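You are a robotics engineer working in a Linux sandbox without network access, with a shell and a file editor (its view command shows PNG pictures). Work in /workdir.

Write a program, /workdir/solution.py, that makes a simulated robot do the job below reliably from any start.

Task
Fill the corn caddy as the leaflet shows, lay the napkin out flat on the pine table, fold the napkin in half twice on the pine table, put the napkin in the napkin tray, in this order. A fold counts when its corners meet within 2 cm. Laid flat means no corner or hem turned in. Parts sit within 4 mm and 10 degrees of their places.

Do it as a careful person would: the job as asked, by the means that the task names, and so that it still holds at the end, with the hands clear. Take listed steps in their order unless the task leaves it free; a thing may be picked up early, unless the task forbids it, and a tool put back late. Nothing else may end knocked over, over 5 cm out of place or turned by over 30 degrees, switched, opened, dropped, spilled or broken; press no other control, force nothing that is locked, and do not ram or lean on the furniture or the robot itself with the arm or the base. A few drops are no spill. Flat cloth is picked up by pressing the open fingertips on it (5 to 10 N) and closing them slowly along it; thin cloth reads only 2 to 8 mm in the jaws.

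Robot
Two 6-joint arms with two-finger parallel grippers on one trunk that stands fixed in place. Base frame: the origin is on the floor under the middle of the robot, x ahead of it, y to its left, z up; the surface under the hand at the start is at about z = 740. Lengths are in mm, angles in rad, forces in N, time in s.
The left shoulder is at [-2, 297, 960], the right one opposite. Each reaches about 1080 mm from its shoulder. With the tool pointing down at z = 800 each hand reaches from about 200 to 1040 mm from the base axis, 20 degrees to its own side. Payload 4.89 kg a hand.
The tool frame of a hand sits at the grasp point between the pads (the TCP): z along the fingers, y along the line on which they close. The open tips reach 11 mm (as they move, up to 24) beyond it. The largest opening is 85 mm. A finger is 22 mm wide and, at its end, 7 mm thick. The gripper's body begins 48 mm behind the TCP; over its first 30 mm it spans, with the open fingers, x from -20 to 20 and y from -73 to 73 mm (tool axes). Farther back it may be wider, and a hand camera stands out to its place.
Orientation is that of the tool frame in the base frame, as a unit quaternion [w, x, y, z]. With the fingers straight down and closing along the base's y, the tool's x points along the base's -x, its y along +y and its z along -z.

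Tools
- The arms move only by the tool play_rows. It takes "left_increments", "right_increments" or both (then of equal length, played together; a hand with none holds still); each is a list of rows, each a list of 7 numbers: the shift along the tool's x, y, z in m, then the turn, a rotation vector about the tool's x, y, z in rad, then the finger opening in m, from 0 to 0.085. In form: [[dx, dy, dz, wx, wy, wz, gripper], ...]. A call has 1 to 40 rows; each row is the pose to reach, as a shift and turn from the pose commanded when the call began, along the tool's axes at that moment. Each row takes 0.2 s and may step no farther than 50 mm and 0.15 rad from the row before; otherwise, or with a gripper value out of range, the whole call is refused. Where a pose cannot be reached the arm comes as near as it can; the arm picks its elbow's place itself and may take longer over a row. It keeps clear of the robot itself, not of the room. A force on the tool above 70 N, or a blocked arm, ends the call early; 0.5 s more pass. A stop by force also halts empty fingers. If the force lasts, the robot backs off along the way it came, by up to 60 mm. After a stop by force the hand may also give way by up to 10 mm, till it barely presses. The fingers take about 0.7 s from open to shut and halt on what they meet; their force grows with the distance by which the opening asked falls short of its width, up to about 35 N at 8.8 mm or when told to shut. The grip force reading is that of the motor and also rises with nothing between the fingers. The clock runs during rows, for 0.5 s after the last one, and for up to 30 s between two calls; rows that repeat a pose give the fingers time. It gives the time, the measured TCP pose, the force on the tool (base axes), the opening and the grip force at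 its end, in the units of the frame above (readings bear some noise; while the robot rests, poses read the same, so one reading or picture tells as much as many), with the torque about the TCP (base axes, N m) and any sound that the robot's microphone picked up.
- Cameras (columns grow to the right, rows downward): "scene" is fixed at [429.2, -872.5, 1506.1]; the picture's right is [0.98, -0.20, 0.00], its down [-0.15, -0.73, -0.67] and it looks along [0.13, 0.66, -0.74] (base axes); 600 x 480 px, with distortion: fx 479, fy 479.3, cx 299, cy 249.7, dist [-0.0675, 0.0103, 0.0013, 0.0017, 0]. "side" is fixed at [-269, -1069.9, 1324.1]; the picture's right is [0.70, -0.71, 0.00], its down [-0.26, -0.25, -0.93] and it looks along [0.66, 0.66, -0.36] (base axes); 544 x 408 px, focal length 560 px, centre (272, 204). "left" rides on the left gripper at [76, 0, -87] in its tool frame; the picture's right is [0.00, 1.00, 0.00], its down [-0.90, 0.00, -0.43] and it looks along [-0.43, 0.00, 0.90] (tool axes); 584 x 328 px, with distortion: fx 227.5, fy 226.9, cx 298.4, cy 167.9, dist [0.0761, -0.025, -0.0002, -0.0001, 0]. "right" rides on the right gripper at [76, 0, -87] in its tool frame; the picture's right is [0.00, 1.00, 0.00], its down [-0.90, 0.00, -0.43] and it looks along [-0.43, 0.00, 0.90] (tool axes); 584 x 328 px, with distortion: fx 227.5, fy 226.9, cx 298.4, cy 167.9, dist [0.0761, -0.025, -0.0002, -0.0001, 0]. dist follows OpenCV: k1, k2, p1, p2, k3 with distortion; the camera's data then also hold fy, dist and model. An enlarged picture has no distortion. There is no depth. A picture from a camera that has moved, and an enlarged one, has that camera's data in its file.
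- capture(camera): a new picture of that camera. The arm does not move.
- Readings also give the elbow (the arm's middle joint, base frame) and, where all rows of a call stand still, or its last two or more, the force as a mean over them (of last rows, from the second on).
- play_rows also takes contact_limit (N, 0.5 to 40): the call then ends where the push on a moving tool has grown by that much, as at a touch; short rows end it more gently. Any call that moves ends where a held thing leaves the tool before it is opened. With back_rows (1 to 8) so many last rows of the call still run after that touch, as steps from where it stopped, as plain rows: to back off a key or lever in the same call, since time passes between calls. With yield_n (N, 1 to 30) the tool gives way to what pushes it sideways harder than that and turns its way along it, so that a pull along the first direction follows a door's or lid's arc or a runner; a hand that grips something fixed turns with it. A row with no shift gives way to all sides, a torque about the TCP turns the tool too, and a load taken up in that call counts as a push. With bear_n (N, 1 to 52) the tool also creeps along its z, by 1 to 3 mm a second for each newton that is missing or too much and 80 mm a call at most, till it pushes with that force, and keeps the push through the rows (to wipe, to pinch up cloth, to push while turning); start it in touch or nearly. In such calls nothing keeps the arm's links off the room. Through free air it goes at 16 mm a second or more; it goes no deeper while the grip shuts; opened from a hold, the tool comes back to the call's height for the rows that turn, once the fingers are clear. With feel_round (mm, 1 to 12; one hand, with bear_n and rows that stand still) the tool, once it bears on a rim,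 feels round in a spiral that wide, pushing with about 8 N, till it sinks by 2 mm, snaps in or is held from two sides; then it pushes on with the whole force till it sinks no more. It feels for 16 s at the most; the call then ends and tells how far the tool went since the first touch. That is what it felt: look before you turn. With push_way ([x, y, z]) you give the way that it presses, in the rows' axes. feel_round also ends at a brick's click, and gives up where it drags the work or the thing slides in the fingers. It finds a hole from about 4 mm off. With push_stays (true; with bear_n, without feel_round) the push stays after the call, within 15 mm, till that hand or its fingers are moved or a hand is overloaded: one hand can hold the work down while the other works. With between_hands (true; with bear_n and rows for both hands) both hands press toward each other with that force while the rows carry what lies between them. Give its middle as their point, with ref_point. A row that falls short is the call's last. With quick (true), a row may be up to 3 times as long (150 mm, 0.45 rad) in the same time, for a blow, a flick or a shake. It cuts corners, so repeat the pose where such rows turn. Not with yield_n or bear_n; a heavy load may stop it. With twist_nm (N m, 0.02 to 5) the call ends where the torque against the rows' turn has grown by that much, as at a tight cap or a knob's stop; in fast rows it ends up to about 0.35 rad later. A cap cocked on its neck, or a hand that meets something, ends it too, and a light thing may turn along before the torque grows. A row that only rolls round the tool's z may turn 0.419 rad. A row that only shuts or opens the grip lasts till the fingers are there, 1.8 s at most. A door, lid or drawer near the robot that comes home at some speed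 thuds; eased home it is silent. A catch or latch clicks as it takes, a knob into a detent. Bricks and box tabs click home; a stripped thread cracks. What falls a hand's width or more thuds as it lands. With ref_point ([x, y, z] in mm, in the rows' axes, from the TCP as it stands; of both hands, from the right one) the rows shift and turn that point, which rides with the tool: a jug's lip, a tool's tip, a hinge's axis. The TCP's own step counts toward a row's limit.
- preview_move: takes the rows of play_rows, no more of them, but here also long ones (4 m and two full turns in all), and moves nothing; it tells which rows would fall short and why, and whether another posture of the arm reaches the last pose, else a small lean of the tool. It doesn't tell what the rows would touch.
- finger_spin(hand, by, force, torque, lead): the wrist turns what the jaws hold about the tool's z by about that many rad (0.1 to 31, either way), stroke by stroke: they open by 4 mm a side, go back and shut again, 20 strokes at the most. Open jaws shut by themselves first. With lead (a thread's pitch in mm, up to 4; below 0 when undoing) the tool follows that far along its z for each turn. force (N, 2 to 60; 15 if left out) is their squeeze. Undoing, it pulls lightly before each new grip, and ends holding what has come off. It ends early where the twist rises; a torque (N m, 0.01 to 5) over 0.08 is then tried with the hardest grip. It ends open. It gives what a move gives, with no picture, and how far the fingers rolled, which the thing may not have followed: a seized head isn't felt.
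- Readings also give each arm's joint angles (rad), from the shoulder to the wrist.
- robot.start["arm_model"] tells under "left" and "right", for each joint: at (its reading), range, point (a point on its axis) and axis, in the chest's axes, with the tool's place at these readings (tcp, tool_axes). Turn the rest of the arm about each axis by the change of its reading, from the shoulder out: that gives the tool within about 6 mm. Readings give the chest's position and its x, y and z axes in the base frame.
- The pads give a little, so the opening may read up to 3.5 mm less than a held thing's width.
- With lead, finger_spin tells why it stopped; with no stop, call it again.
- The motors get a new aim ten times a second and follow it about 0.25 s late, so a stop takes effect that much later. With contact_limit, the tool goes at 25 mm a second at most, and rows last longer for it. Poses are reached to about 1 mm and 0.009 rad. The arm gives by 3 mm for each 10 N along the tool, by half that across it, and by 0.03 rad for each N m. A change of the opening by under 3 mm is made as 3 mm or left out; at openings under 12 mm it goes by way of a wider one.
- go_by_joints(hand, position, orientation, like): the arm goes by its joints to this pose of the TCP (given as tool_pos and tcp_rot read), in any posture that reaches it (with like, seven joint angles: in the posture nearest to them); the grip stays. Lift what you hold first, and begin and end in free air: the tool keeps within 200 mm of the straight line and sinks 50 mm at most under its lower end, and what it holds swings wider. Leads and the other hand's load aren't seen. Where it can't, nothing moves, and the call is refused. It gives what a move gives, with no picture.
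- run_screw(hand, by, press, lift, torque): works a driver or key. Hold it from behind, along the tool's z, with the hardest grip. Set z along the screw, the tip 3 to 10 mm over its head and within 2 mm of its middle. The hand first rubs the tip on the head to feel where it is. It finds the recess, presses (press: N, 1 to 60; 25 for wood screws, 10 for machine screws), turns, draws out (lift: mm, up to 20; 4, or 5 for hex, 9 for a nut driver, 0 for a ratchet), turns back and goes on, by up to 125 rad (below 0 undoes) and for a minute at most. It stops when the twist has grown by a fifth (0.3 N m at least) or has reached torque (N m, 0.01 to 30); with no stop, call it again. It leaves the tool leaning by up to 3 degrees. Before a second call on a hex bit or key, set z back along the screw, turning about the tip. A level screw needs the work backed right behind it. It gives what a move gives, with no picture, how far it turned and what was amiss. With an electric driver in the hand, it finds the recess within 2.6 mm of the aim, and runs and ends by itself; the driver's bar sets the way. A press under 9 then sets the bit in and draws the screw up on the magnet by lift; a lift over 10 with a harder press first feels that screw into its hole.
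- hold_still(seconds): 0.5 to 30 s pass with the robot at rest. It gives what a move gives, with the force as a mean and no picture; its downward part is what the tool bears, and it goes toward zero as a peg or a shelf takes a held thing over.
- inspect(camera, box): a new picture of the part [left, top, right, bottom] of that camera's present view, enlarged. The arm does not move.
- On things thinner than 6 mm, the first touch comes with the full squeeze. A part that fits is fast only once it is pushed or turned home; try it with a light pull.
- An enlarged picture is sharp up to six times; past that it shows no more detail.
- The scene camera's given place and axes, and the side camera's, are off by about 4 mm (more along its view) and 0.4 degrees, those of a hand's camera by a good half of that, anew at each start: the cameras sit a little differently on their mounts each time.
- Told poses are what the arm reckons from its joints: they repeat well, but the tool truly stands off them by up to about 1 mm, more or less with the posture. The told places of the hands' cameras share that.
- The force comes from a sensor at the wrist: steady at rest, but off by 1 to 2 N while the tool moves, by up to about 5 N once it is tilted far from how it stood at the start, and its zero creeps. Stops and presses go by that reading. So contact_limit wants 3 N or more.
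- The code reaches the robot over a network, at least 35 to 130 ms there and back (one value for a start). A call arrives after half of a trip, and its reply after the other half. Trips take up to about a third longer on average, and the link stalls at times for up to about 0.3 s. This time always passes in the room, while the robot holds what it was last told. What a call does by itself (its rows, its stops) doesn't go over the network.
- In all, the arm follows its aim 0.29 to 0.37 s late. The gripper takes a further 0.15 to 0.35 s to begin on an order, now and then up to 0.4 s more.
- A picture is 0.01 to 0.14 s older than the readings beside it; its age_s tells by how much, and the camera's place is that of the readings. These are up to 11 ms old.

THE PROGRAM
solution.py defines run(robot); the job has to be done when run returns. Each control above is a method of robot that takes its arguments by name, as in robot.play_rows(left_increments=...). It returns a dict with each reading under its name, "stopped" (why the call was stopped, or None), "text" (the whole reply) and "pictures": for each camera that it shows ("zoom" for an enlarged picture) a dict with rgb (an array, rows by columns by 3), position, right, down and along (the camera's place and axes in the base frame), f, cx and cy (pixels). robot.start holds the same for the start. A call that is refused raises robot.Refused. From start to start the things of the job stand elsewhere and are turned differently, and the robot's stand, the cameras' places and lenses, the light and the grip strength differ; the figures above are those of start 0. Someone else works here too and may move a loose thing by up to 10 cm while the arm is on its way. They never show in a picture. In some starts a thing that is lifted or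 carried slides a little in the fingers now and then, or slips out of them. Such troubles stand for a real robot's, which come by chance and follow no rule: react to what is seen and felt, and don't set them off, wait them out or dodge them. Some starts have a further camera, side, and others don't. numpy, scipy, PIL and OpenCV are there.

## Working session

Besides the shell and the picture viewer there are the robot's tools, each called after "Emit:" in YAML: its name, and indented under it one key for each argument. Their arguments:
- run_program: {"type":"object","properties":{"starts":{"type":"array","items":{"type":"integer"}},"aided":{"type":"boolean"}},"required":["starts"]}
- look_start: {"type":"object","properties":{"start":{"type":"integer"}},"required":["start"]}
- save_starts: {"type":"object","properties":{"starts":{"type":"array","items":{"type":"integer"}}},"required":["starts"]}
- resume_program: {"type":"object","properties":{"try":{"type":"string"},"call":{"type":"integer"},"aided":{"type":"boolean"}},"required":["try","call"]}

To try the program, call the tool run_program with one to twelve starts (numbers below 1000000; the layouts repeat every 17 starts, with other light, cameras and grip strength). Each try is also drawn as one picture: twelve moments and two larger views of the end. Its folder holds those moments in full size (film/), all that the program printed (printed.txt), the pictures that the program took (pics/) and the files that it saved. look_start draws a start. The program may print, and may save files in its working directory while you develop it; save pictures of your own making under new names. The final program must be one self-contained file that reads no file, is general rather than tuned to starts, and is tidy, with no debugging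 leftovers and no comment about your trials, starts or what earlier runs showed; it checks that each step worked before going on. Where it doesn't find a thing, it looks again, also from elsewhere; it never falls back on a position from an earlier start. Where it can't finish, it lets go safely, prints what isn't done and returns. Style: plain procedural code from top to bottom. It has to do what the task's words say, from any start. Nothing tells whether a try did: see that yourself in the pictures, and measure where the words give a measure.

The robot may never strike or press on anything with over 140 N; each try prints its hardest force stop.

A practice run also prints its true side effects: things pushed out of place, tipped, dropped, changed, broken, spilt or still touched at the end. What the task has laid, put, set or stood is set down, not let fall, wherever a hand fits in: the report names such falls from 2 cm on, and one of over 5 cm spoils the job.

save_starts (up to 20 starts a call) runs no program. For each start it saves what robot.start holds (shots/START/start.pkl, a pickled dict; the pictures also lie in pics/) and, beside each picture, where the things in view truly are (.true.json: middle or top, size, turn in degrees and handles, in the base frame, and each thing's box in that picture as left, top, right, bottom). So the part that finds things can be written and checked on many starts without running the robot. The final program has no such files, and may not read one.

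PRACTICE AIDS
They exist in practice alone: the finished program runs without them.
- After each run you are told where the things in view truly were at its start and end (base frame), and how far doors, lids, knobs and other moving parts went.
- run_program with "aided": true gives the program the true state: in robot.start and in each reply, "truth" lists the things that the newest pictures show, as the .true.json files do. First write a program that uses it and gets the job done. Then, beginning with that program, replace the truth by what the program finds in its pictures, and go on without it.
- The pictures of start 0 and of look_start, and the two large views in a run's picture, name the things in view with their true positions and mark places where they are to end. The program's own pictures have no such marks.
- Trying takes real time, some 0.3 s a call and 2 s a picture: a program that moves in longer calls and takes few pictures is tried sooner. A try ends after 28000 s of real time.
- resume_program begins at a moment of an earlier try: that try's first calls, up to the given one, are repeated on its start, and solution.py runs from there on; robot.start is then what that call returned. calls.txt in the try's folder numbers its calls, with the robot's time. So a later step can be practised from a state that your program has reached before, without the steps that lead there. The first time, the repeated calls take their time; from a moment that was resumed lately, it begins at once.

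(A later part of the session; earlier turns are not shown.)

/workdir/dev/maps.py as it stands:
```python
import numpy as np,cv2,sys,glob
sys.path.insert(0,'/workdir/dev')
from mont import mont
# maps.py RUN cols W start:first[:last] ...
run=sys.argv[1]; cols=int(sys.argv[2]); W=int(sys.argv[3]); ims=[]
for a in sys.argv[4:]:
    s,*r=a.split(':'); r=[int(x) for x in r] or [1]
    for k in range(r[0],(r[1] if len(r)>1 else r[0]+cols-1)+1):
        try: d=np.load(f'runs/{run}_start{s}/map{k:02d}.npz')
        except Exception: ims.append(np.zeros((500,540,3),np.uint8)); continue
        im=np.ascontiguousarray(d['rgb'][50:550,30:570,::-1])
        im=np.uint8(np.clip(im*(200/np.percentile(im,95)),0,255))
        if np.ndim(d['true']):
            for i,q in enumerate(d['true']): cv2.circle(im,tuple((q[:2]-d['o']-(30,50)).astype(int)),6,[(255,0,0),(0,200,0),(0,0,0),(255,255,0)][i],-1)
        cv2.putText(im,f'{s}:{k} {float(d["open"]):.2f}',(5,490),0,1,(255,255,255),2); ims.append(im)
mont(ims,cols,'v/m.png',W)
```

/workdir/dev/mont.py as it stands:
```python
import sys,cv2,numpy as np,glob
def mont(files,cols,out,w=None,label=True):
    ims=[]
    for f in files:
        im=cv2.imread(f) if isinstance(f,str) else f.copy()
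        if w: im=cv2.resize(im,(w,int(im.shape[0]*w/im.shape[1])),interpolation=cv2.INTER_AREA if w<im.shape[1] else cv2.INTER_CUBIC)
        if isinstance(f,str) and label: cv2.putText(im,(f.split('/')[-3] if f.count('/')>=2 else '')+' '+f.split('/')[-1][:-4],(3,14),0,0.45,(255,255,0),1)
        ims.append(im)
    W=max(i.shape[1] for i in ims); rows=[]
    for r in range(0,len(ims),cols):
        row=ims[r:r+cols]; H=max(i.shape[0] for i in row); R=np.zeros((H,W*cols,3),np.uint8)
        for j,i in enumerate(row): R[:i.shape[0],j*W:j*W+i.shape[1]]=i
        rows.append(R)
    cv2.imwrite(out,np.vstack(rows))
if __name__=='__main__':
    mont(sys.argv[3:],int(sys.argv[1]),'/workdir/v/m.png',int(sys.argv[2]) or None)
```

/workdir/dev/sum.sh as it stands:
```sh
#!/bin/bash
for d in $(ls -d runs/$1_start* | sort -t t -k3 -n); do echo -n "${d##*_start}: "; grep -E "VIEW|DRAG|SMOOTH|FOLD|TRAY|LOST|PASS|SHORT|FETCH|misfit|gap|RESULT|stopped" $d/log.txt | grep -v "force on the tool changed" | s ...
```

```bash
cd /workdir; dev/sum.sh 037; echo; dev/sum.sh 026 | cut -c1-600
```

```text
0: 1=0.22|PH|2=0.38|P|3=0.71|DRAG -1|4=0.77|PW|5=0.78|DRAG 1|6=0.99 (1.00) f2/2 z [1,6,1,1]|SMOOTH|7=0.99 (0.99) f2/2 z [1,6,1,1]|FOLD1|8=0.50 H [[-5,-2,0],[1,2,0]]|misfit [5 -0 -0 -2]|FOLD2|9=0.28|gap [-1 2 10 36 45 48]|10=0.29|PH|11=0.27|PH|12=0.33|PH|13=0.42|P|14=0.63|P|15=0.62|PW| (left hand): slip|LOST|16=0.27|PH|17=0.48|RESULT the napkin is not laid flat, folded or put in its tray|370.6 real 1860
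2:  (left hand): the arm was blocked (forearm on something outside); the comm|1=0.21|PH|2=0.47|P|3=0.60|P|4=0.66|DRAG -1|5=0.77|PW|6=0.82|DRAG 1|7=0.99 (1.00) f2/3 z [2,1,1,1]|SMOOTH|8=0.99 (1.00) f2/2 z [3,1,1,1]|FOLD1|9=0.50 H [[-5,1,0],[1,-1,-1]]|misfit [7 0 -0 0]|10=0.50 H [[-6,0,0],[2,-1,0]]|misfit [8 0 -0 0]|11=0.50 H [[-4,0,1],[1,-1,0]]|misfit [5 0 0 -2]|FOLD2|12=0.25 Q12 [[5,0,1],[3,-3,1],[-6,4,1],[-2,0,5]]|gap [9 0 4 1 8 13]|TRAY|13=0.26 Q21 [[5,-4,9],[5,-3,7],[3,-1,7],[-12,8,10]]|gap [23 -2 2 8 23 25]|RESULT None|278.9 real 986
3:  (left hand): the arm was blocked (forearm on something outside); the comm|1=0.21|PH|2=0.26|PH|3=0.78|DRAG -1|4=0.85|PW|5=0.83|DRAG 1|6=0.96 (0.96) f20/3 z [1,1,1,1]|PW|7=0.83|DRAG -1|8=0.90 (0.90) z [2,0,1,1]|PW|9=0.77|DRAG 1|10=0.93 (0.92) z [1,1,1,1]|PW| (right hand): slip|LOST|11=0.33|PH|12=0.40|P|13=0.43|P|14=0.38|P|15=0.37|P|16=0.44|P|17=0.58|P|18=0.47|RESULT the napkin is not laid flat, folded or put in its tray|399.6 real 2109
6: 1=0.22|PH|2=0.28|PH|3=0.35|P|4=0.46|P|5=0.65|P|6=0.72|DRAG 1|7=0.93 (0.94) f15/1 z [1,1,1,3]|SMOOTH|8=0.94 (0.94) f14/1 z [1,1,1,1]|PW| (right hand): slip|LOST|9=0.30|PH|10=0.51|P|11=0.64|P|12=0.64|DRAG 1|13=0.80|P|14=0.80|15=0.79|DRAG -1|16=0.85|PW|17=0.82|DRAG 1|18=1.00 (0.99) f1/4 z [5,1,1,9]|SMOOTH|19=1.00 (0.98) f2/4 z [5,1,1,8]|FOLD1|20=0.50 H [[-5,1,-1],[2,-5,-8]]|misfit [-0 -4 0 0]|FOLD2|21=0.25 Q11 [[-3,3,1],[-2,-4,7],[5,2,9],[1,-2,6]]|gap [6 2 4 1 6 14]|TRAY|22=0.25 Q19 [[5,0,7],[-13,2,7],[4,1,16],[3,-3,15]]|gap [8 0 4 12 20 20]|RESULT None|461.8 real 2655
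7: 1=0.23|PH|2=0.33|P|3=0.57|P|4=0.64|P|5=0.69|DRAG -1|6=0.79|PW|7=0.78|DRAG 1|8=0.99 (1.00) f2/4 z [1,1,1,1]|SMOOTH|9=0.99 (1.00) f2/4 z [1,1,1,1]|FOLD1|10=0.49 H [[2,20,0],[8,-8,0]]|11=0.49 H [[2,20,0],[8,-8,0]]|PW|12=0.84|DRAG -1|13=0.88|PW|14=0.83|DRAG 1|15=1.00 (0.99) f2/12 z [1,1,1,1]|SMOOTH|16=0.99 (1.00) f2/10 z [1,1,1,1]|PW|17=0.84|DRAG -1|18=0.93 (0.93) z [2,1,1,1]|PW|19=0.82|DRAG 1|20=1.00 (1.00) f3/11 z [1,1,1,1]|SMOOTH|21=0.99 (1.00) f3/11 z [1,1,1,1]|PW| (left hand): slip|LOST|22=0.29|PH|23=0.31|RESULT the napkin is not laid flat, folded or put in its tray|447.1 real 2005
8:  (left hand): the arm was blocked (forearm on something outside); the comm|1=0.23|PH|2=0.54|P|3=0.76|DRAG 1|4=0.95 (0.96) f5/11 z [1,16,1,6]|SMOOTH| (left hand): the force on the tool passed its limit at 70 N (the readings|SHORT [[484,74,793],[434,-240,794]] [14.3, 14.3]|5=0.95 (0.96) f7/11 z [1,16,1,6]|PW|6=0.84|DRAG -1|7=0.95 (0.96) f12/13 z [1,1,1,6]|SMOOTH|8=0.96 (0.96) f12/13 z [1,1,1,6]|PW|9=0.84|DRAG 1|10=0.94 (0.95) f26/13 z [1,1,1,5]|PW| (left hand): slip|LOST|11=0.34|PH|12=0.58|P|13=0.65|DRAG 1|14=0.90 (0.89) f15/13 z [1,1,1,10]|SMOOTH|15=0.90 (0.90) f15/15 z [1,1,1,10]|PW|16=0.87|DRAG -1|17=0.95 (0.95) f23/13 z [1,1,1,7]|PW|18=0.78|DRAG -1|19=0.79|P|20=0.74|DRAG 1|21=0.87|PW|22=0.86|DRAG -1|23=0.94 (0.93) f23/8 z [4,1,1,10]|PW|24=0.83|DRAG 1|25=0.95 (0.95) f28/11 z [1,1,2,1]|P|26=0.84|RESULT the napkin is not laid flat, folded or put in its tray|494.7 real 1926
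10:  (left hand): the arm was blocked; the commanded pose is now the measured |1=0.22|PH|2=0.56|P|3=0.76|DRAG -1| (left hand): the force on the tool passed its limit at 70 N (the readings|SHORT [[401,86,794],[416,-200,790]] [0.0, 0.0]|4=0.76|PW|5=0.81|DRAG 1| (right hand): the force on the tool passed its limit at 70 N (the reading|6=0.94 (0.94) f27/11 z [1,-14,1,1]|PW|7=0.82|DRAG -1|8=0.82|PW|9=0.88|DRAG 1|10=0.99 (0.99) f2/10 z [9,1,1,1]|SMOOTH|11=0.99 (0.98) f2/9 z [8,1,1,1]|PW|12=0.86|DRAG -1|13=0.95 (0.94) f3/8 z [9,1,12,1]|SMOOTH|14=0.96 (0.96) f7/8 z [9,1,1,1]|PW|15=0.84|DRAG 1|16=0.99 (0.99) f2/6 z [7,1,1,1]|SMOOTH|17=0.98 (0.98) f2/5 z [7,1,1,1]|FOLD1|18=0.50 H [[-3,1,1],[2,0,0]]|misfit [6 0 -0 0]|FOLD2|19=0.28 H [[53,15,1],[1,21,0]]|20=0.28 H [[53,15,1],[1,21,0]]|PH|21=0.28|PH|22=0.30 H [[60,35,0],[5,11,1]]|RESULT the napkin is not laid flat, folded or put in its tray|411.7 real 1880
11:  (right hand): the force on the tool passed its limit at 78 N (the reading|1=0.24|PH|2=0.49|P| (right hand): slip|LOST|3=0.28|PH|4=0.51|P|5=0.60|P|6=0.83|DRAG -1|7=0.88 (0.88)|PW|8=0.84|DRAG 1|9=0.95 (0.94) f30/4 z [1,5,1,1]|PW|10=0.84|DRAG -1|11=0.88 (0.88)|PW|12=0.81|DRAG 1|13=0.87|14=0.86|PW|15=0.85|DRAG -1|16=0.92 (0.92) f35/3 z [1,5,1,1]|PW| (right hand): the force on the tool passed its limit at 70 N (the readin|LOST|17=0.32|PH|18=0.54|RESULT the napkin is not laid flat, folded or put in its tray|434.3 real 1991
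12:  (left hand): the arm was blocked (forearm on something outside); the comm|1=0.22|PH|2=0.44|P|3=0.62|4=0.62|P|5=0.76|DRAG -1|6=0.82|PW|7=0.83|DRAG 1|8=0.92 (0.91) z [7,4,1,-6]|PW|9=0.78|DRAG -1|10=0.77|PW|11=0.83|DRAG 1|12=0.96 (0.94) f27/2 z [1,4,1,1]|PW|13=0.83|DRAG -1|14=0.83|PW|15=0.82|DRAG 1|16=0.95 (0.95) f15/4 z [1,1,1,1]|SMOOTH|17=0.95 (0.95) f15/6 z [1,1,1,1]|PW|18=0.84|DRAG -1|19=0.88|PW|20=0.76|DRAG 1|21=0.96 (0.96) f26/11 z [5,1,1,-34]|PW|22=0.84|DRAG -1|23=0.90 (0.90) f14/8 z [1,1,1,1]|SMOOTH|24=0.90 (0.91) f20/10 z [1,3,1,1]|PW|25=0.86|DRAG 1|26=0.99 (0.98) f3/4 z [1,1,1,-3]|SMOOTH|27=0.99 (0.99) f2/4 z [1,1,1,-3]|FOLD1|28=0.50 H [[-2,2,4],[1,1,0]]|misfit [0 -4 0 -2]|FOLD2|29=0.25 Q17 [[-1,-5,1],[-5,7,6],[2,4,6],[5,-6,1]]|30=0.26 Q17 [[-1,-5,1],[-5,7,6],[2,4,6],[5,-6,1]]|RESULT the napkin is not laid flat, folded or put in its tray|519.2 real 2281
13:  (left hand): the arm was blocked (forearm on something outside); the comm|1=0.22|PH|2=0.48|P|3=0.54|P|4=0.78|DRAG -1|5=0.86|PW|6=0.86|DRAG 1|7=0.95 (0.94) f40/10 z [3,14,3,1]|PW|8=0.81|DRAG -1|9=0.85|PW|10=0.85|DRAG 1|11=0.91 (0.91) z [7,1,1,1]|PW|12=0.86|DRAG -1|13=0.87|PW|14=0.79|DRAG 1|15=0.98 (0.99) f21/4 z [6,-9,1,1]|PW|16=0.86|DRAG -1|17=0.87|PW|18=0.79|DRAG 1|19=0.79|PW|20=0.85|RESULT the napkin is not laid flat, folded or put in its tray|471.4 real 1994
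14: 1=0.22|PH|2=0.47|P| (left hand): slip|LOST|3=0.30|PH|LOST|4=0.20|PH|FETCH| (right hand): slip|LOST|5=0.22|PH| (right hand): slip|6=0.55|P|7=0.72|DRAG 1| (right hand): the force on the tool passed its limit at 70 N (the reading|8=0.93 (0.92) f13/1 z [9,1,3,6]|SMOOTH|9=0.95 (0.94) f15/4 z [8,1,1,1]|PW|10=0.82|DRAG -1|11=0.83|PW|12=0.82|DRAG 1|13=0.90 (0.90) z [1,2,1,2]|PW| (right hand): slip|LOST|14=0.43|PH|15=0.53|P|16=0.60|P|17=0.81|DRAG -1|18=0.95 (0.95) f14/17 z [8,1,5,1]|RESULT the napkin is not laid flat, folded or put in its tray|399.7 real 1772
16:  (left hand): the arm was blocked (forearm on something outside); the comm|1=0.23|PH|2=0.46|P|3=0.73|DRAG 1|4=0.75|PW|5=0.82|DRAG -1|6=0.87|PW|7=0.82|DRAG 1|8=1.00 (1.00) f2/8 z [1,4,1,1]|SMOOTH|9=0.99 (1.00) f2/6 z [1,4,1,1]|PW|10=0.81|DRAG -1|11=0.88|PW|12=0.78|DRAG 1|13=0.89 (0.88)|PW| (right hand): slip|LOST|14=0.36|PH|15=0.56|PW| (left hand): slip|LOST|16=0.32|PH|17=0.41|P|18=0.66|DRAG -1|19=0.73|P| (right hand): slip|LOST|20=0.29|PH|21=0.43|RESULT the napkin is not laid flat, folded or put in its tray|422.0 real 1931

0: 1 share 0.23 open 0.22 miss None box [176, 190, 137, 228] gaps [118, 98, 20|P|2 share 0.37 open 0.36 miss None box [280, 211, 279, 172] gaps [170, 73, 20|P|3 share 0.43 open 0.42 miss None box [222, 323, 210, 251] gaps [166, 88, 20|P|4 share 0.49 open 0.47 miss None box [320, 242, 315, 204] gaps [240, 41, 30|P|5 share 0.43 open 0.42 miss None box [305, 234, 291, 226] gaps [213, 36, 28|P|6 share 0.56 open 0.54 miss None box [262, 311, 279, 221] gaps [276, 199, 2|143.2 real 1595
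2: 1 share 0.22 open 0.22 miss None box [192, 143, 175, 189] gaps [105, 102, 1|P|2 share 0.35 open 0.34 miss None box [294, 211, 174, 235] gaps [124, 185, 2|P|3 share 0.60 open 0.59 miss None box [172, 339, 273, 335] gaps [275, 163, 3|P|4 share 0.96 open 0.92 miss 11/11/8/6 box [355, 324, 348, 343] gaps [318, 3|5 share 1.02 open 0.99 miss 9/6/6/9 box [356, 348, 351, 354] gaps [341, 351|FOLD1|6 share 0.52 open 0.51 miss None box [176, 353, 177, 360] gaps [342, 351, 2|FOLD2|7 share 0.27 open 0.25 miss None box [179, 172, 184, 188] gaps [17, 13, 17,|TRAY|8 share 0.28 open 0.27 miss None box [185,
3: 1 share 0.22 open 0.22 miss None box [153, 193, 163, 185] gaps [107, 109, 1|P| (left hand): slip|2 share 0.51 open 0.5 miss None box [295, 262, 282, 233] gaps [163, 170, 29|P|3 share 0.60 open 0.59 miss None box [321, 264, 332, 192] gaps [253, 147, 3|P|4 share 0.84 open 0.84 miss None box [314, 343, 311, 315] gaps [292, 298, 3|5 share 0.95 open 0.94 miss 6/11/11/4 box [343, 332, 343, 347] gaps [326, 3|FOLD1|6 share 0.50 open 0.5 miss None box [351, 174, 345, 174] gaps [353, 348, 3,|FOLD2|7 share 0.34 open 0.34 miss None box [203, 205, 260, 194] gaps [107, 12, 21|137.0 real 1264
6: 1 share 0.22 open 0.22 miss None box [161, 174, 155, 215] gaps [108, 120, 1|P|2 share 0.26 open 0.26 miss None box [117, 346, 155, 301] gaps [223, 133, 9|P|3 share 0.37 open 0.37 miss None box [116, 427, 264, 256] gaps [236, 298, 1|P|4 share 0.78 open 0.78 miss None box [267, 327, 312, 338] gaps [328, 338, 2|5 share 0.86 open 0.85 miss None box [290, 332, 340, 337] gaps [330, 337, 2|P|6 share 0.79 open 0.77 miss None box [283, 332, 287, 343] gaps [262, 242, 3|7 share 0.91 open 0.9 miss 29/9/9/29 box [345, 310, 344, 329] gaps [345, 29|P| (right hand): slip|LOST|8 share 0.39 open 0.38 miss No
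7: 1 share 0.24 open 0.23 miss None box [188, 166, 161, 216] gaps [114, 109, 2|P|2 share 0.30 open 0.29 miss None box [278, 146, 260, 172] gaps [168, 65, 16|P|3 share 0.37 open 0.37 miss None box [340, 230, 237, 162] gaps [255, 73, 31|P|4 share 0.72 open 0.71 miss None box [301, 282, 298, 306] gaps [302, 299, 2|P|5 share 0.76 open 0.74 miss None box [340, 285, 340, 261] gaps [238, 262, 3|6 share 0.99 open 0.96 miss 4/27/27/1 box [351, 347, 343, 349] gaps [326, 3|P|7 share 0.77 open 0.78 miss None box [272, 339, 276, 353] gaps [288, 275, 3|8 share 1.01 open 0.98 miss 5/5/4/2 box [349, 351, 351,
8: 1 share 0.23 open 0.23 miss None box [187, 160, 152, 221] gaps [103, 118, 1|P|2 share 0.53 open 0.53 miss None box [206, 257, 310, 306] gaps [184, 225, 3|P|3 share 0.78 open 0.79 miss None box [323, 295, 342, 276] gaps [316, 269, 3|4 share 1.00 open 0.98 miss 1/1/4/4 box [348, 354, 345, 349] gaps [356, 346|FOLD1|5 share 0.50 open 0.49 miss None box [354, 174, 352, 167] gaps [358, 348, 5|FOLD2|6 share 0.31 open 0.31 miss None box [166, 191, 233, 274] gaps [59, 12, 126|113.8 real 1093
10: 1 share 0.22 open 0.22 miss None box [191, 143, 159, 213] gaps [105, 116, 1|P|2 share 0.68 open 0.67 miss None box [353, 316, 42, 438] gaps [275, 248, 33|3 share 0.72 open 0.71 miss None box [356, 324, 187, 366] gaps [279, 279, 3|P|4 share 0.87 open 0.86 miss None box [339, 305, 345, 319] gaps [295, 304, 3|5 share 1.00 open 0.98 miss 3/3/6/6 box [347, 349, 356, 344] gaps [356, 344|FOLD1|6 share 0.50 open 0.49 miss None box [173, 356, 167, 361] gaps [357, 347, 7|FOLD2|7 share 0.25 open 0.25 miss None box [178, 166, 178, 177] gaps [9, 22, 8, 1|TRAY|8 share 0.29 open 0.26 miss None box [191, 
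11: 1 share 0.24 open 0.24 miss None box [192, 169, 165, 208] gaps [112, 109, 1|P|2 share 0.46 open 0.44 miss None box [249, 239, 227, 247] gaps [245, 223, 1|P|3 share 0.70 open 0.68 miss None box [275, 342, 281, 274] gaps [348, 302, 1|4 share 0.88 open 0.86 miss 1/35/42/1 box [356, 343, 287, 332] gaps [352, 3|P|5 share 0.87 open 0.85 miss None box [315, 347, 301, 343] gaps [348, 346, 2| (left hand): the force on the tool passed its limit at 70 N (the readings|6 share 0.93 open 0.9 miss None box [320, 352, 323, 348] gaps [351, 353, 29|P|7 share 0.82 open 0.8 miss None box [357, 294, 338, 285] 
12: 1 share 0.23 open 0.22 miss None box [185, 151, 161, 215] gaps [115, 91, 17|P|2 share 0.43 open 0.42 miss None box [228, 251, 189, 284] gaps [235, 171, 1|P|3 share 0.62 open 0.6 miss None box [290, 301, 265, 302] gaps [293, 245, 16|P|4 share 0.74 open 0.72 miss None box [263, 357, 256, 337] gaps [346, 338, 2|5 share 0.76 open 0.74 miss None box [355, 263, 343, 266] gaps [348, 345, 2|P|6 share 0.71 open 0.71 miss None box [188, 365, 302, 355] gaps [339, 339, 2| (right hand): the force on the tool passed its limit at 70 N (the reading|7 share 0.82 open 0.81 miss None box [300, 338, 283, 345]
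13: 1 share 0.22 open 0.22 miss None box [174, 143, 213, 178] gaps [103, 127, 1|P|2 share 0.51 open 0.51 miss None box [299, 287, 226, 251] gaps [290, 150, 2|P|3 share 0.60 open 0.59 miss None box [289, 216, 336, 276] gaps [183, 202, 2|P|4 share 0.88 open 0.88 miss None box [319, 347, 323, 332] gaps [330, 326, 3|5 share 0.96 open 0.96 miss 1/8/4/4 box [346, 351, 337, 340] gaps [341, 348|FOLD1|6 share 0.50 open 0.51 miss None box [175, 349, 172, 355] gaps [357, 348, 5|FOLD2|7 share 0.30 open 0.3 miss None box [234, 170, 186, 217] gaps [16, 29, 73, |133.8 real 1146
14: 1 share 0.23 open 0.23 miss None box [193, 136, 187, 184] gaps [119, 101, 1|P|2 share 0.53 open 0.52 miss None box [352, 270, 198, 293] gaps [196, 243, 3|P|3 share 0.81 open 0.83 miss None box [335, 287, 348, 295] gaps [309, 295, 3|4 share 1.01 open 0.99 miss 2/2/3/3 box [350, 354, 349, 352] gaps [355, 353|FOLD1|5 share 0.51 open 0.51 miss None box [356, 177, 354, 171] gaps [359, 353, 2|FOLD2|6 share 0.26 open 0.25 miss None box [178, 180, 180, 178] gaps [1, 12, 2, 1|TRAY|7 share 0.25 open 0.24 miss None box [134, 207, 186, 181] gaps [16, 109, 4,|138.5 real 1408
16: 1 share 0.23 open 0.22 miss None box [177, 153, 175, 190] gaps [83, 86, 162|P|2 share 0.65 open 0.64 miss None box [313, 315, 201, 330] gaps [283, 263, 3|P|3 share 0.73 open 0.72 miss None box [249, 348, 269, 340] gaps [349, 338, 2|4 share 0.90 open 0.89 miss None box [322, 347, 312, 344] gaps [351, 344, 3|P|5 share 0.77 open 0.8 miss None box [284, 349, 256, 343] gaps [355, 346, 23|6 share 0.91 open 0.9 miss None box [347, 312, 348, 324] gaps [348, 351, 29|P|7 share 0.76 open 0.76 miss None box [258, 349, 273, 345] gaps [352, 348, 2|8 share 0.91 open 0.9 miss None box [321, 348, 317, 349]
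```

```bash
cd /workdir && python3 dev/maps.py 037 8 2000 0 2 3 6 7 8 && cp v/m.png v/m1.png && python3 dev/maps.py 037 8 2000 10 12 13 14 16 && cp v/m.png v/m2.png
```

```text
(no output)
```

View /workdir/v/m1.png

View /workdir/v/m2.png

```bash
cd /workdir && python3 dev/maps.py 037 8 250 0 2 3 6 7 8 && cp v/m.png v/m1.png && python3 dev/maps.py 037 8 250 10 12 13 14 16 && cp v/m.png v/m2.png
```

```text
(no output)
```

View /workdir/v/m1.png

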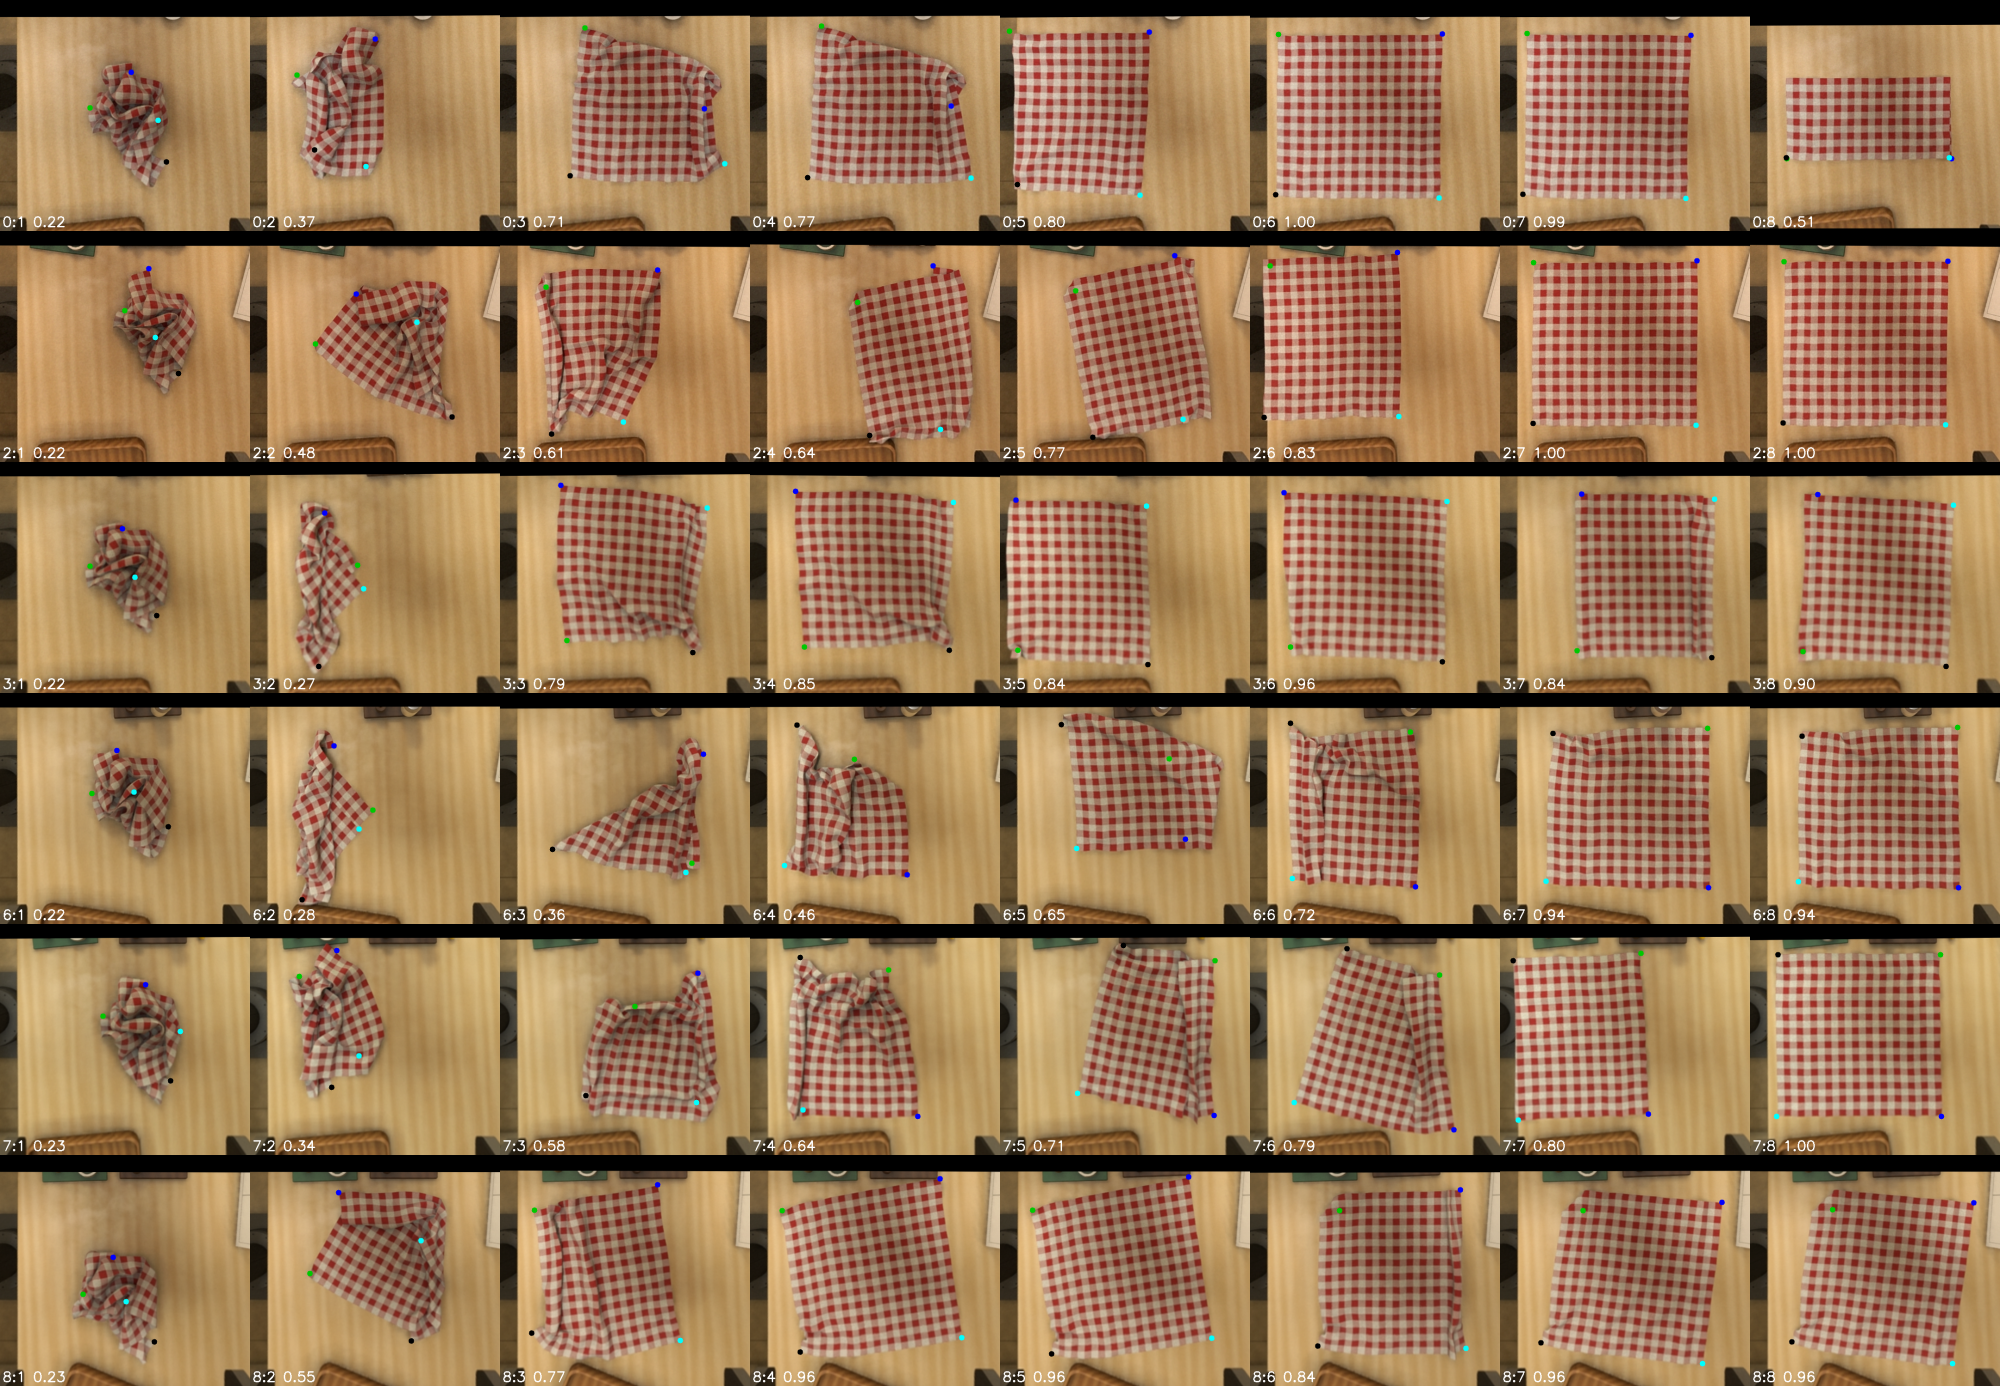

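View /workdir/v/m2.png

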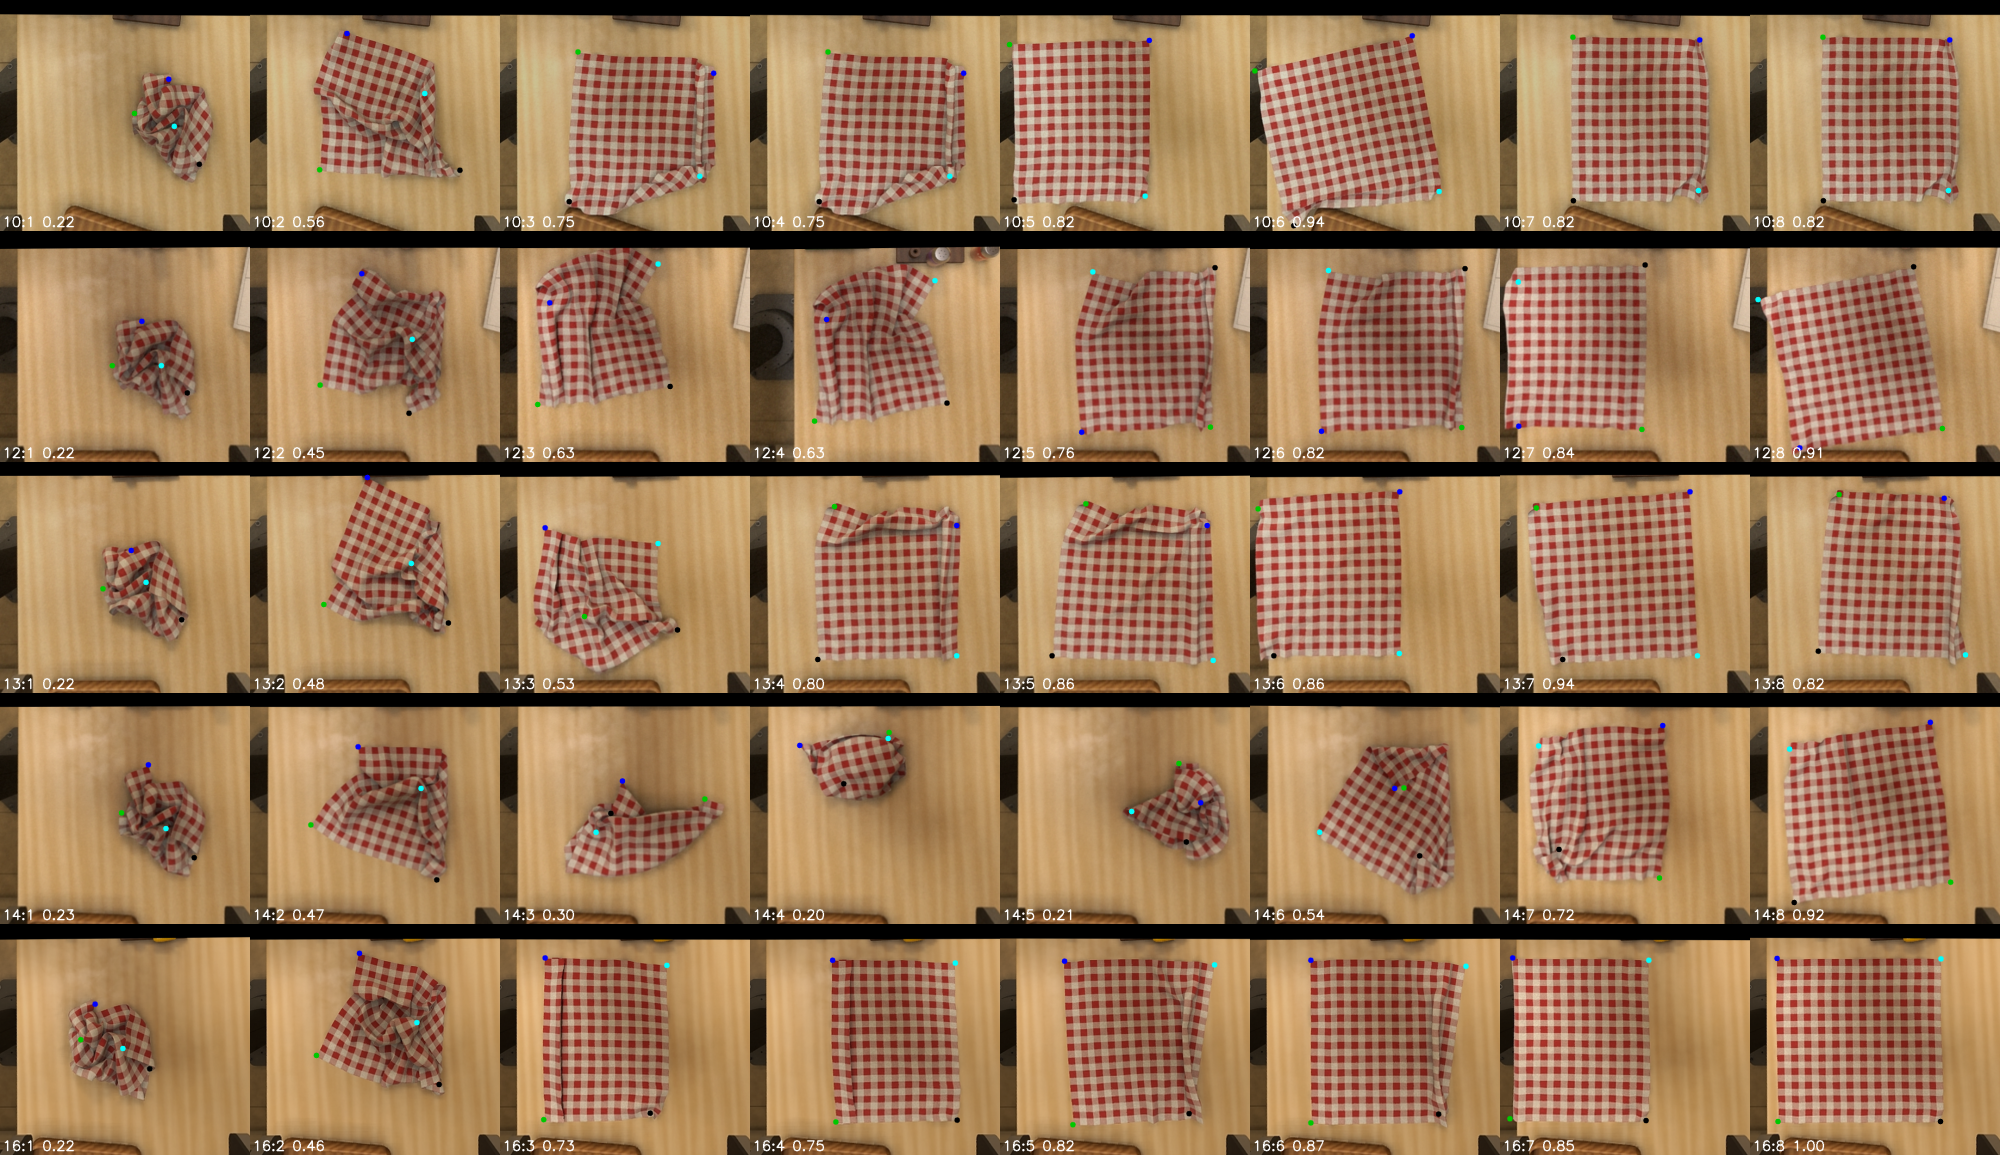

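```bash
cd /workdir && python3 dev/maps.py 037 8 250 3:11 0:10 16:14 6:9 14:10 8:11
```

```text
(no output)
```

View /workdir/v/m.png

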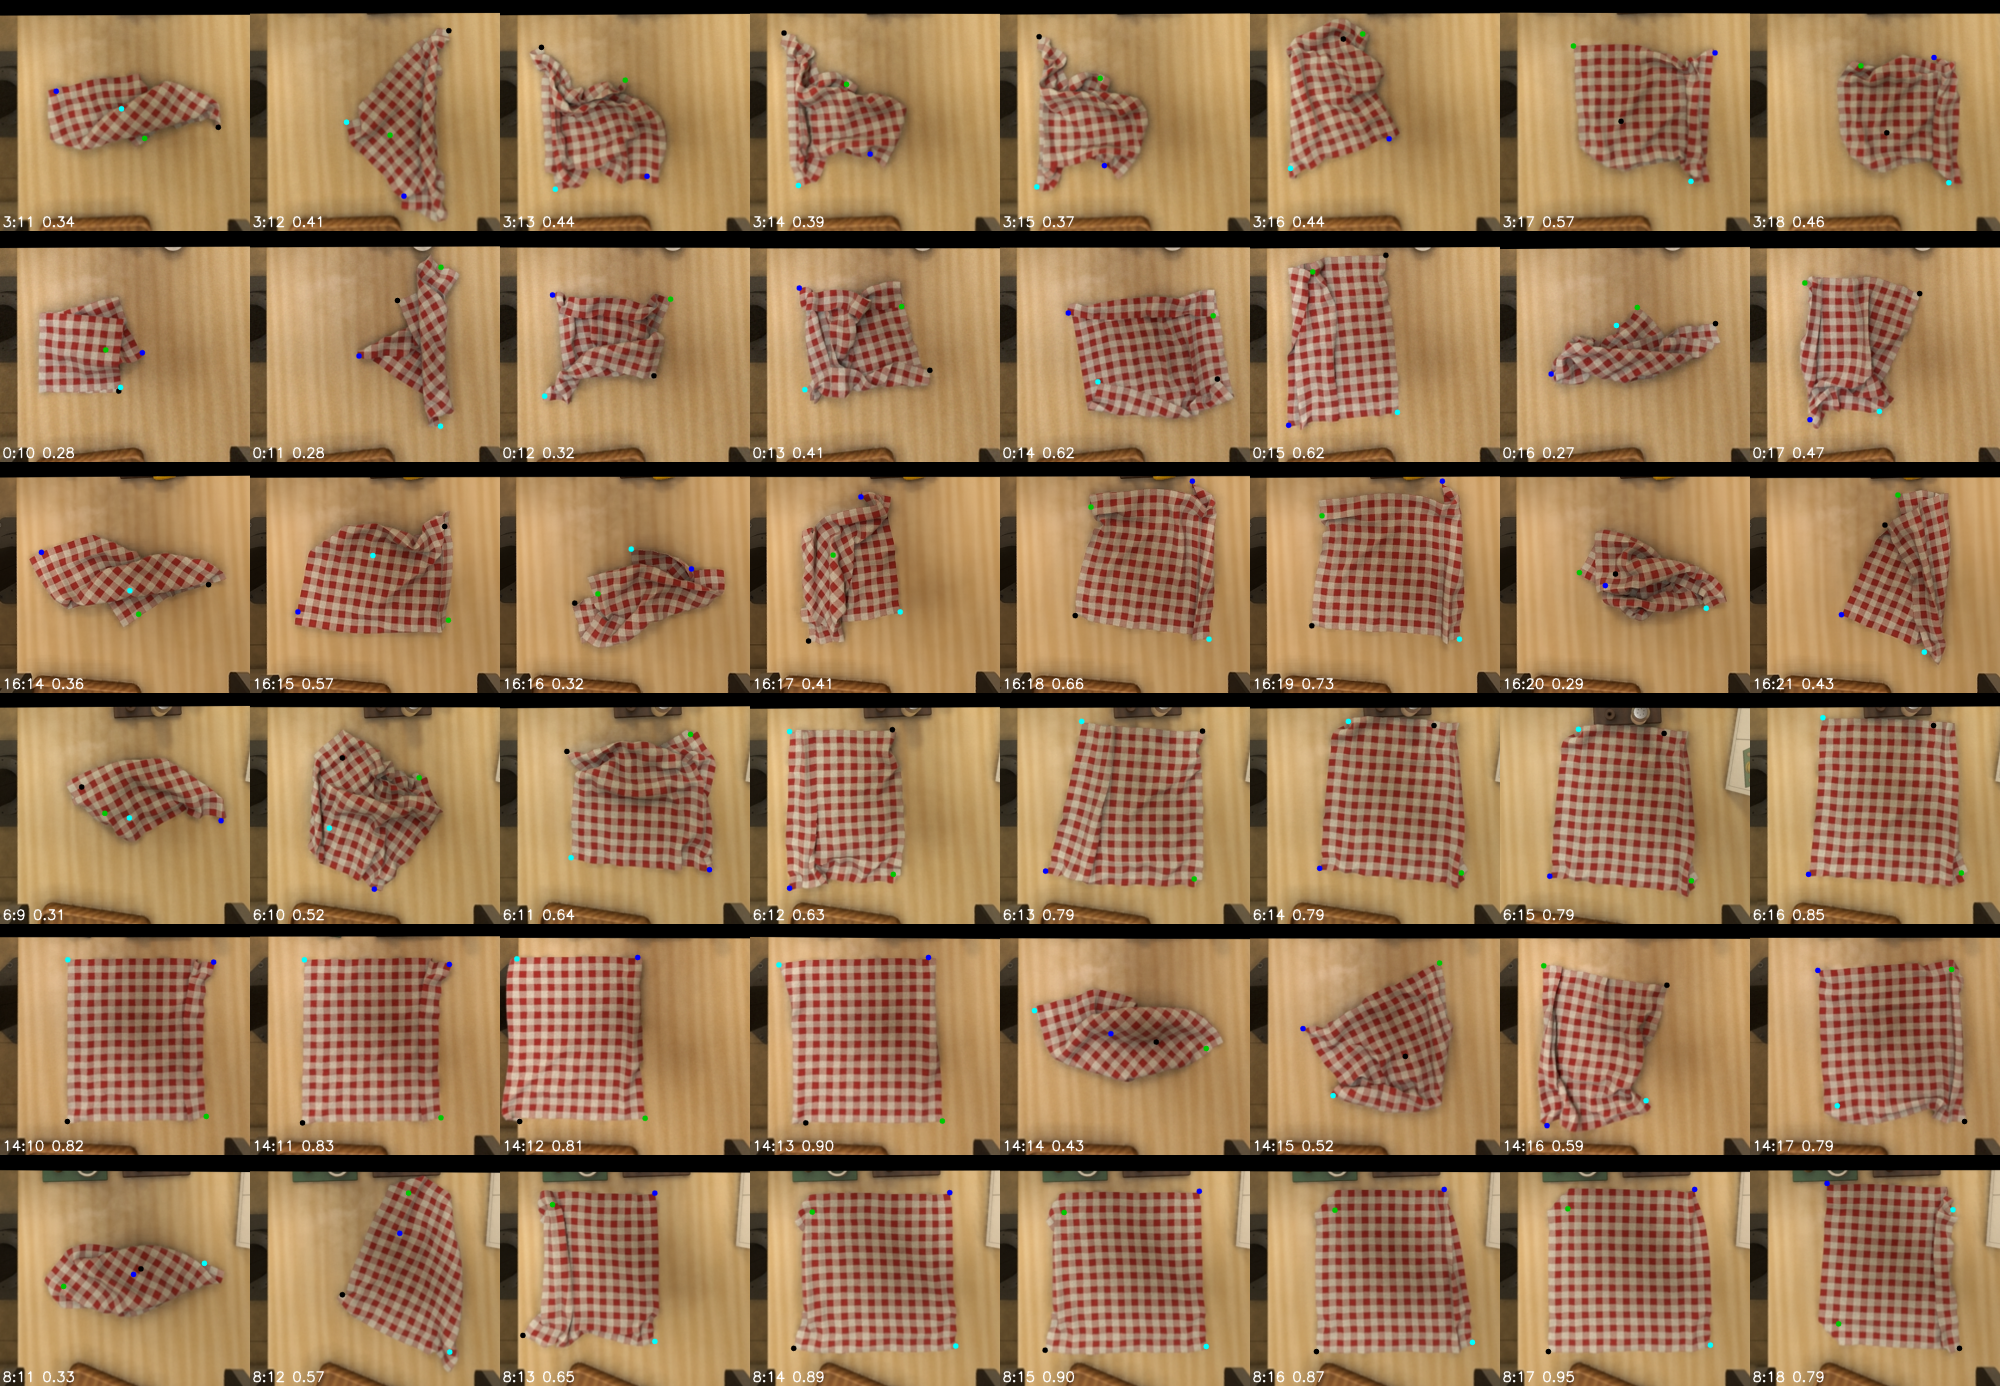

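```bash
cd /workdir && ls shots/11/pics shots/10/pics && python3 dev/mont.py 2 900 shots/11/pics/*scene.png shots/10/pics/*scene.png shots/11/pics/*right.png shots/11/pics/*left.png; grep -n "def hand_boxes" -A22 src/*.py; grep -n "def reach_of_tips" -A4 src/*.py; grep -n "'tray'" src/20_shapes.py
```

```text
shots/10/pics:
000_left.json
000_left.png
000_left.true.json
000_right.json
000_right.png
000_right.true.json
000_scene.json
000_scene.png
000_scene.true.json
000_side.json
000_side.png
000_side.true.json

shots/11/pics:
000_left.json
000_left.png
000_left.true.json
000_right.json
000_right.png
000_right.true.json
000_scene.json
000_scene.png
000_scene.true.json
000_side.json
000_side.png
000_side.true.json
src/20_shapes.py:133:def hand_boxes(opening):
src/20_shapes.py-134-    """The hand as boxes in its tool frame, each as its lowest and highest corner; the fingers' come first."""
src/20_shapes.py-135-    y, z = opening / 2, reach_of_tips(opening)
src/20_shapes.py-136-    finger = np.array([[(-11, y, z - 38), (11, y + 7, z)], [(-8, y + 7, z - 42), (8, y + 13.5, z - 6)],
src/20_shapes.py-137-                       [(-14, y, z - 60), (14, y + 32, z - 40)], [(-19, 8, -95), (19, max(y + 32, 67), z - 60)]])
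src/20_shapes.py-138-    body = [[(-20, -42, -90), (20, 42, -47)], [(-54, -18, -123), (-32, 18, -80)], [(38, -22, -117), (99, 22, -79)],
src/20_shapes.py-139-            [(-38, -38, -200), (38, 38, -85)], [(-55, -55, -290), (55, 55, -200)]]
src/20_shapes.py-140-    return np.vstack([finger, np.sort(finger * (1, -1, 1), axis=1), body])
src/20_shapes.py-141-
src/20_shapes.py-142-
src/20_shapes.py-143-def behind_fingers(pic, points):
src/20_shapes.py-144-    p, R = pic['tool']
src/20_shapes.py-145-    eye = (pic['position'] - p) @ R
src/20_shapes.py-146-    boxes = hand_boxes(pic['opening'])[:8] + [[-1.0], [1.0]]
src/20_shapes.py-147-    t = (boxes - eye) / ((points - p) @ R - eye + 1e-9)[:, None, None]
src/20_shapes.py-148-    enter, leave = t.min(2).max(2), t.max(2).min(2)
src/20_shapes.py-149-    return ((enter < leave) & (enter < 1) & (leave > 0)).any(1)
src/20_shapes.py-150-
src/20_shapes.py-151-
src/20_shapes.py-152-# ---------------------------------------------------------------- fitting shapes to the edges in pictures
src/20_shapes.py-153-
src/20_shapes.py-154-def in_view(pic, points):
src/20_shapes.py-155-    px = project(pic, points)
src/20_shapes.py:129:def reach_of_tips(opening):
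src/20_shapes.py-130-    return np.sqrt(57 ** 2 - (opening / 2 - 6.5) ** 2) - 32.4
src/20_shapes.py-131-
src/20_shapes.py-132-
src/20_shapes.py-133-def hand_boxes(opening):
91:    'tray': shape_of(slab(235, 235, 6, 'tan', 30))}
```

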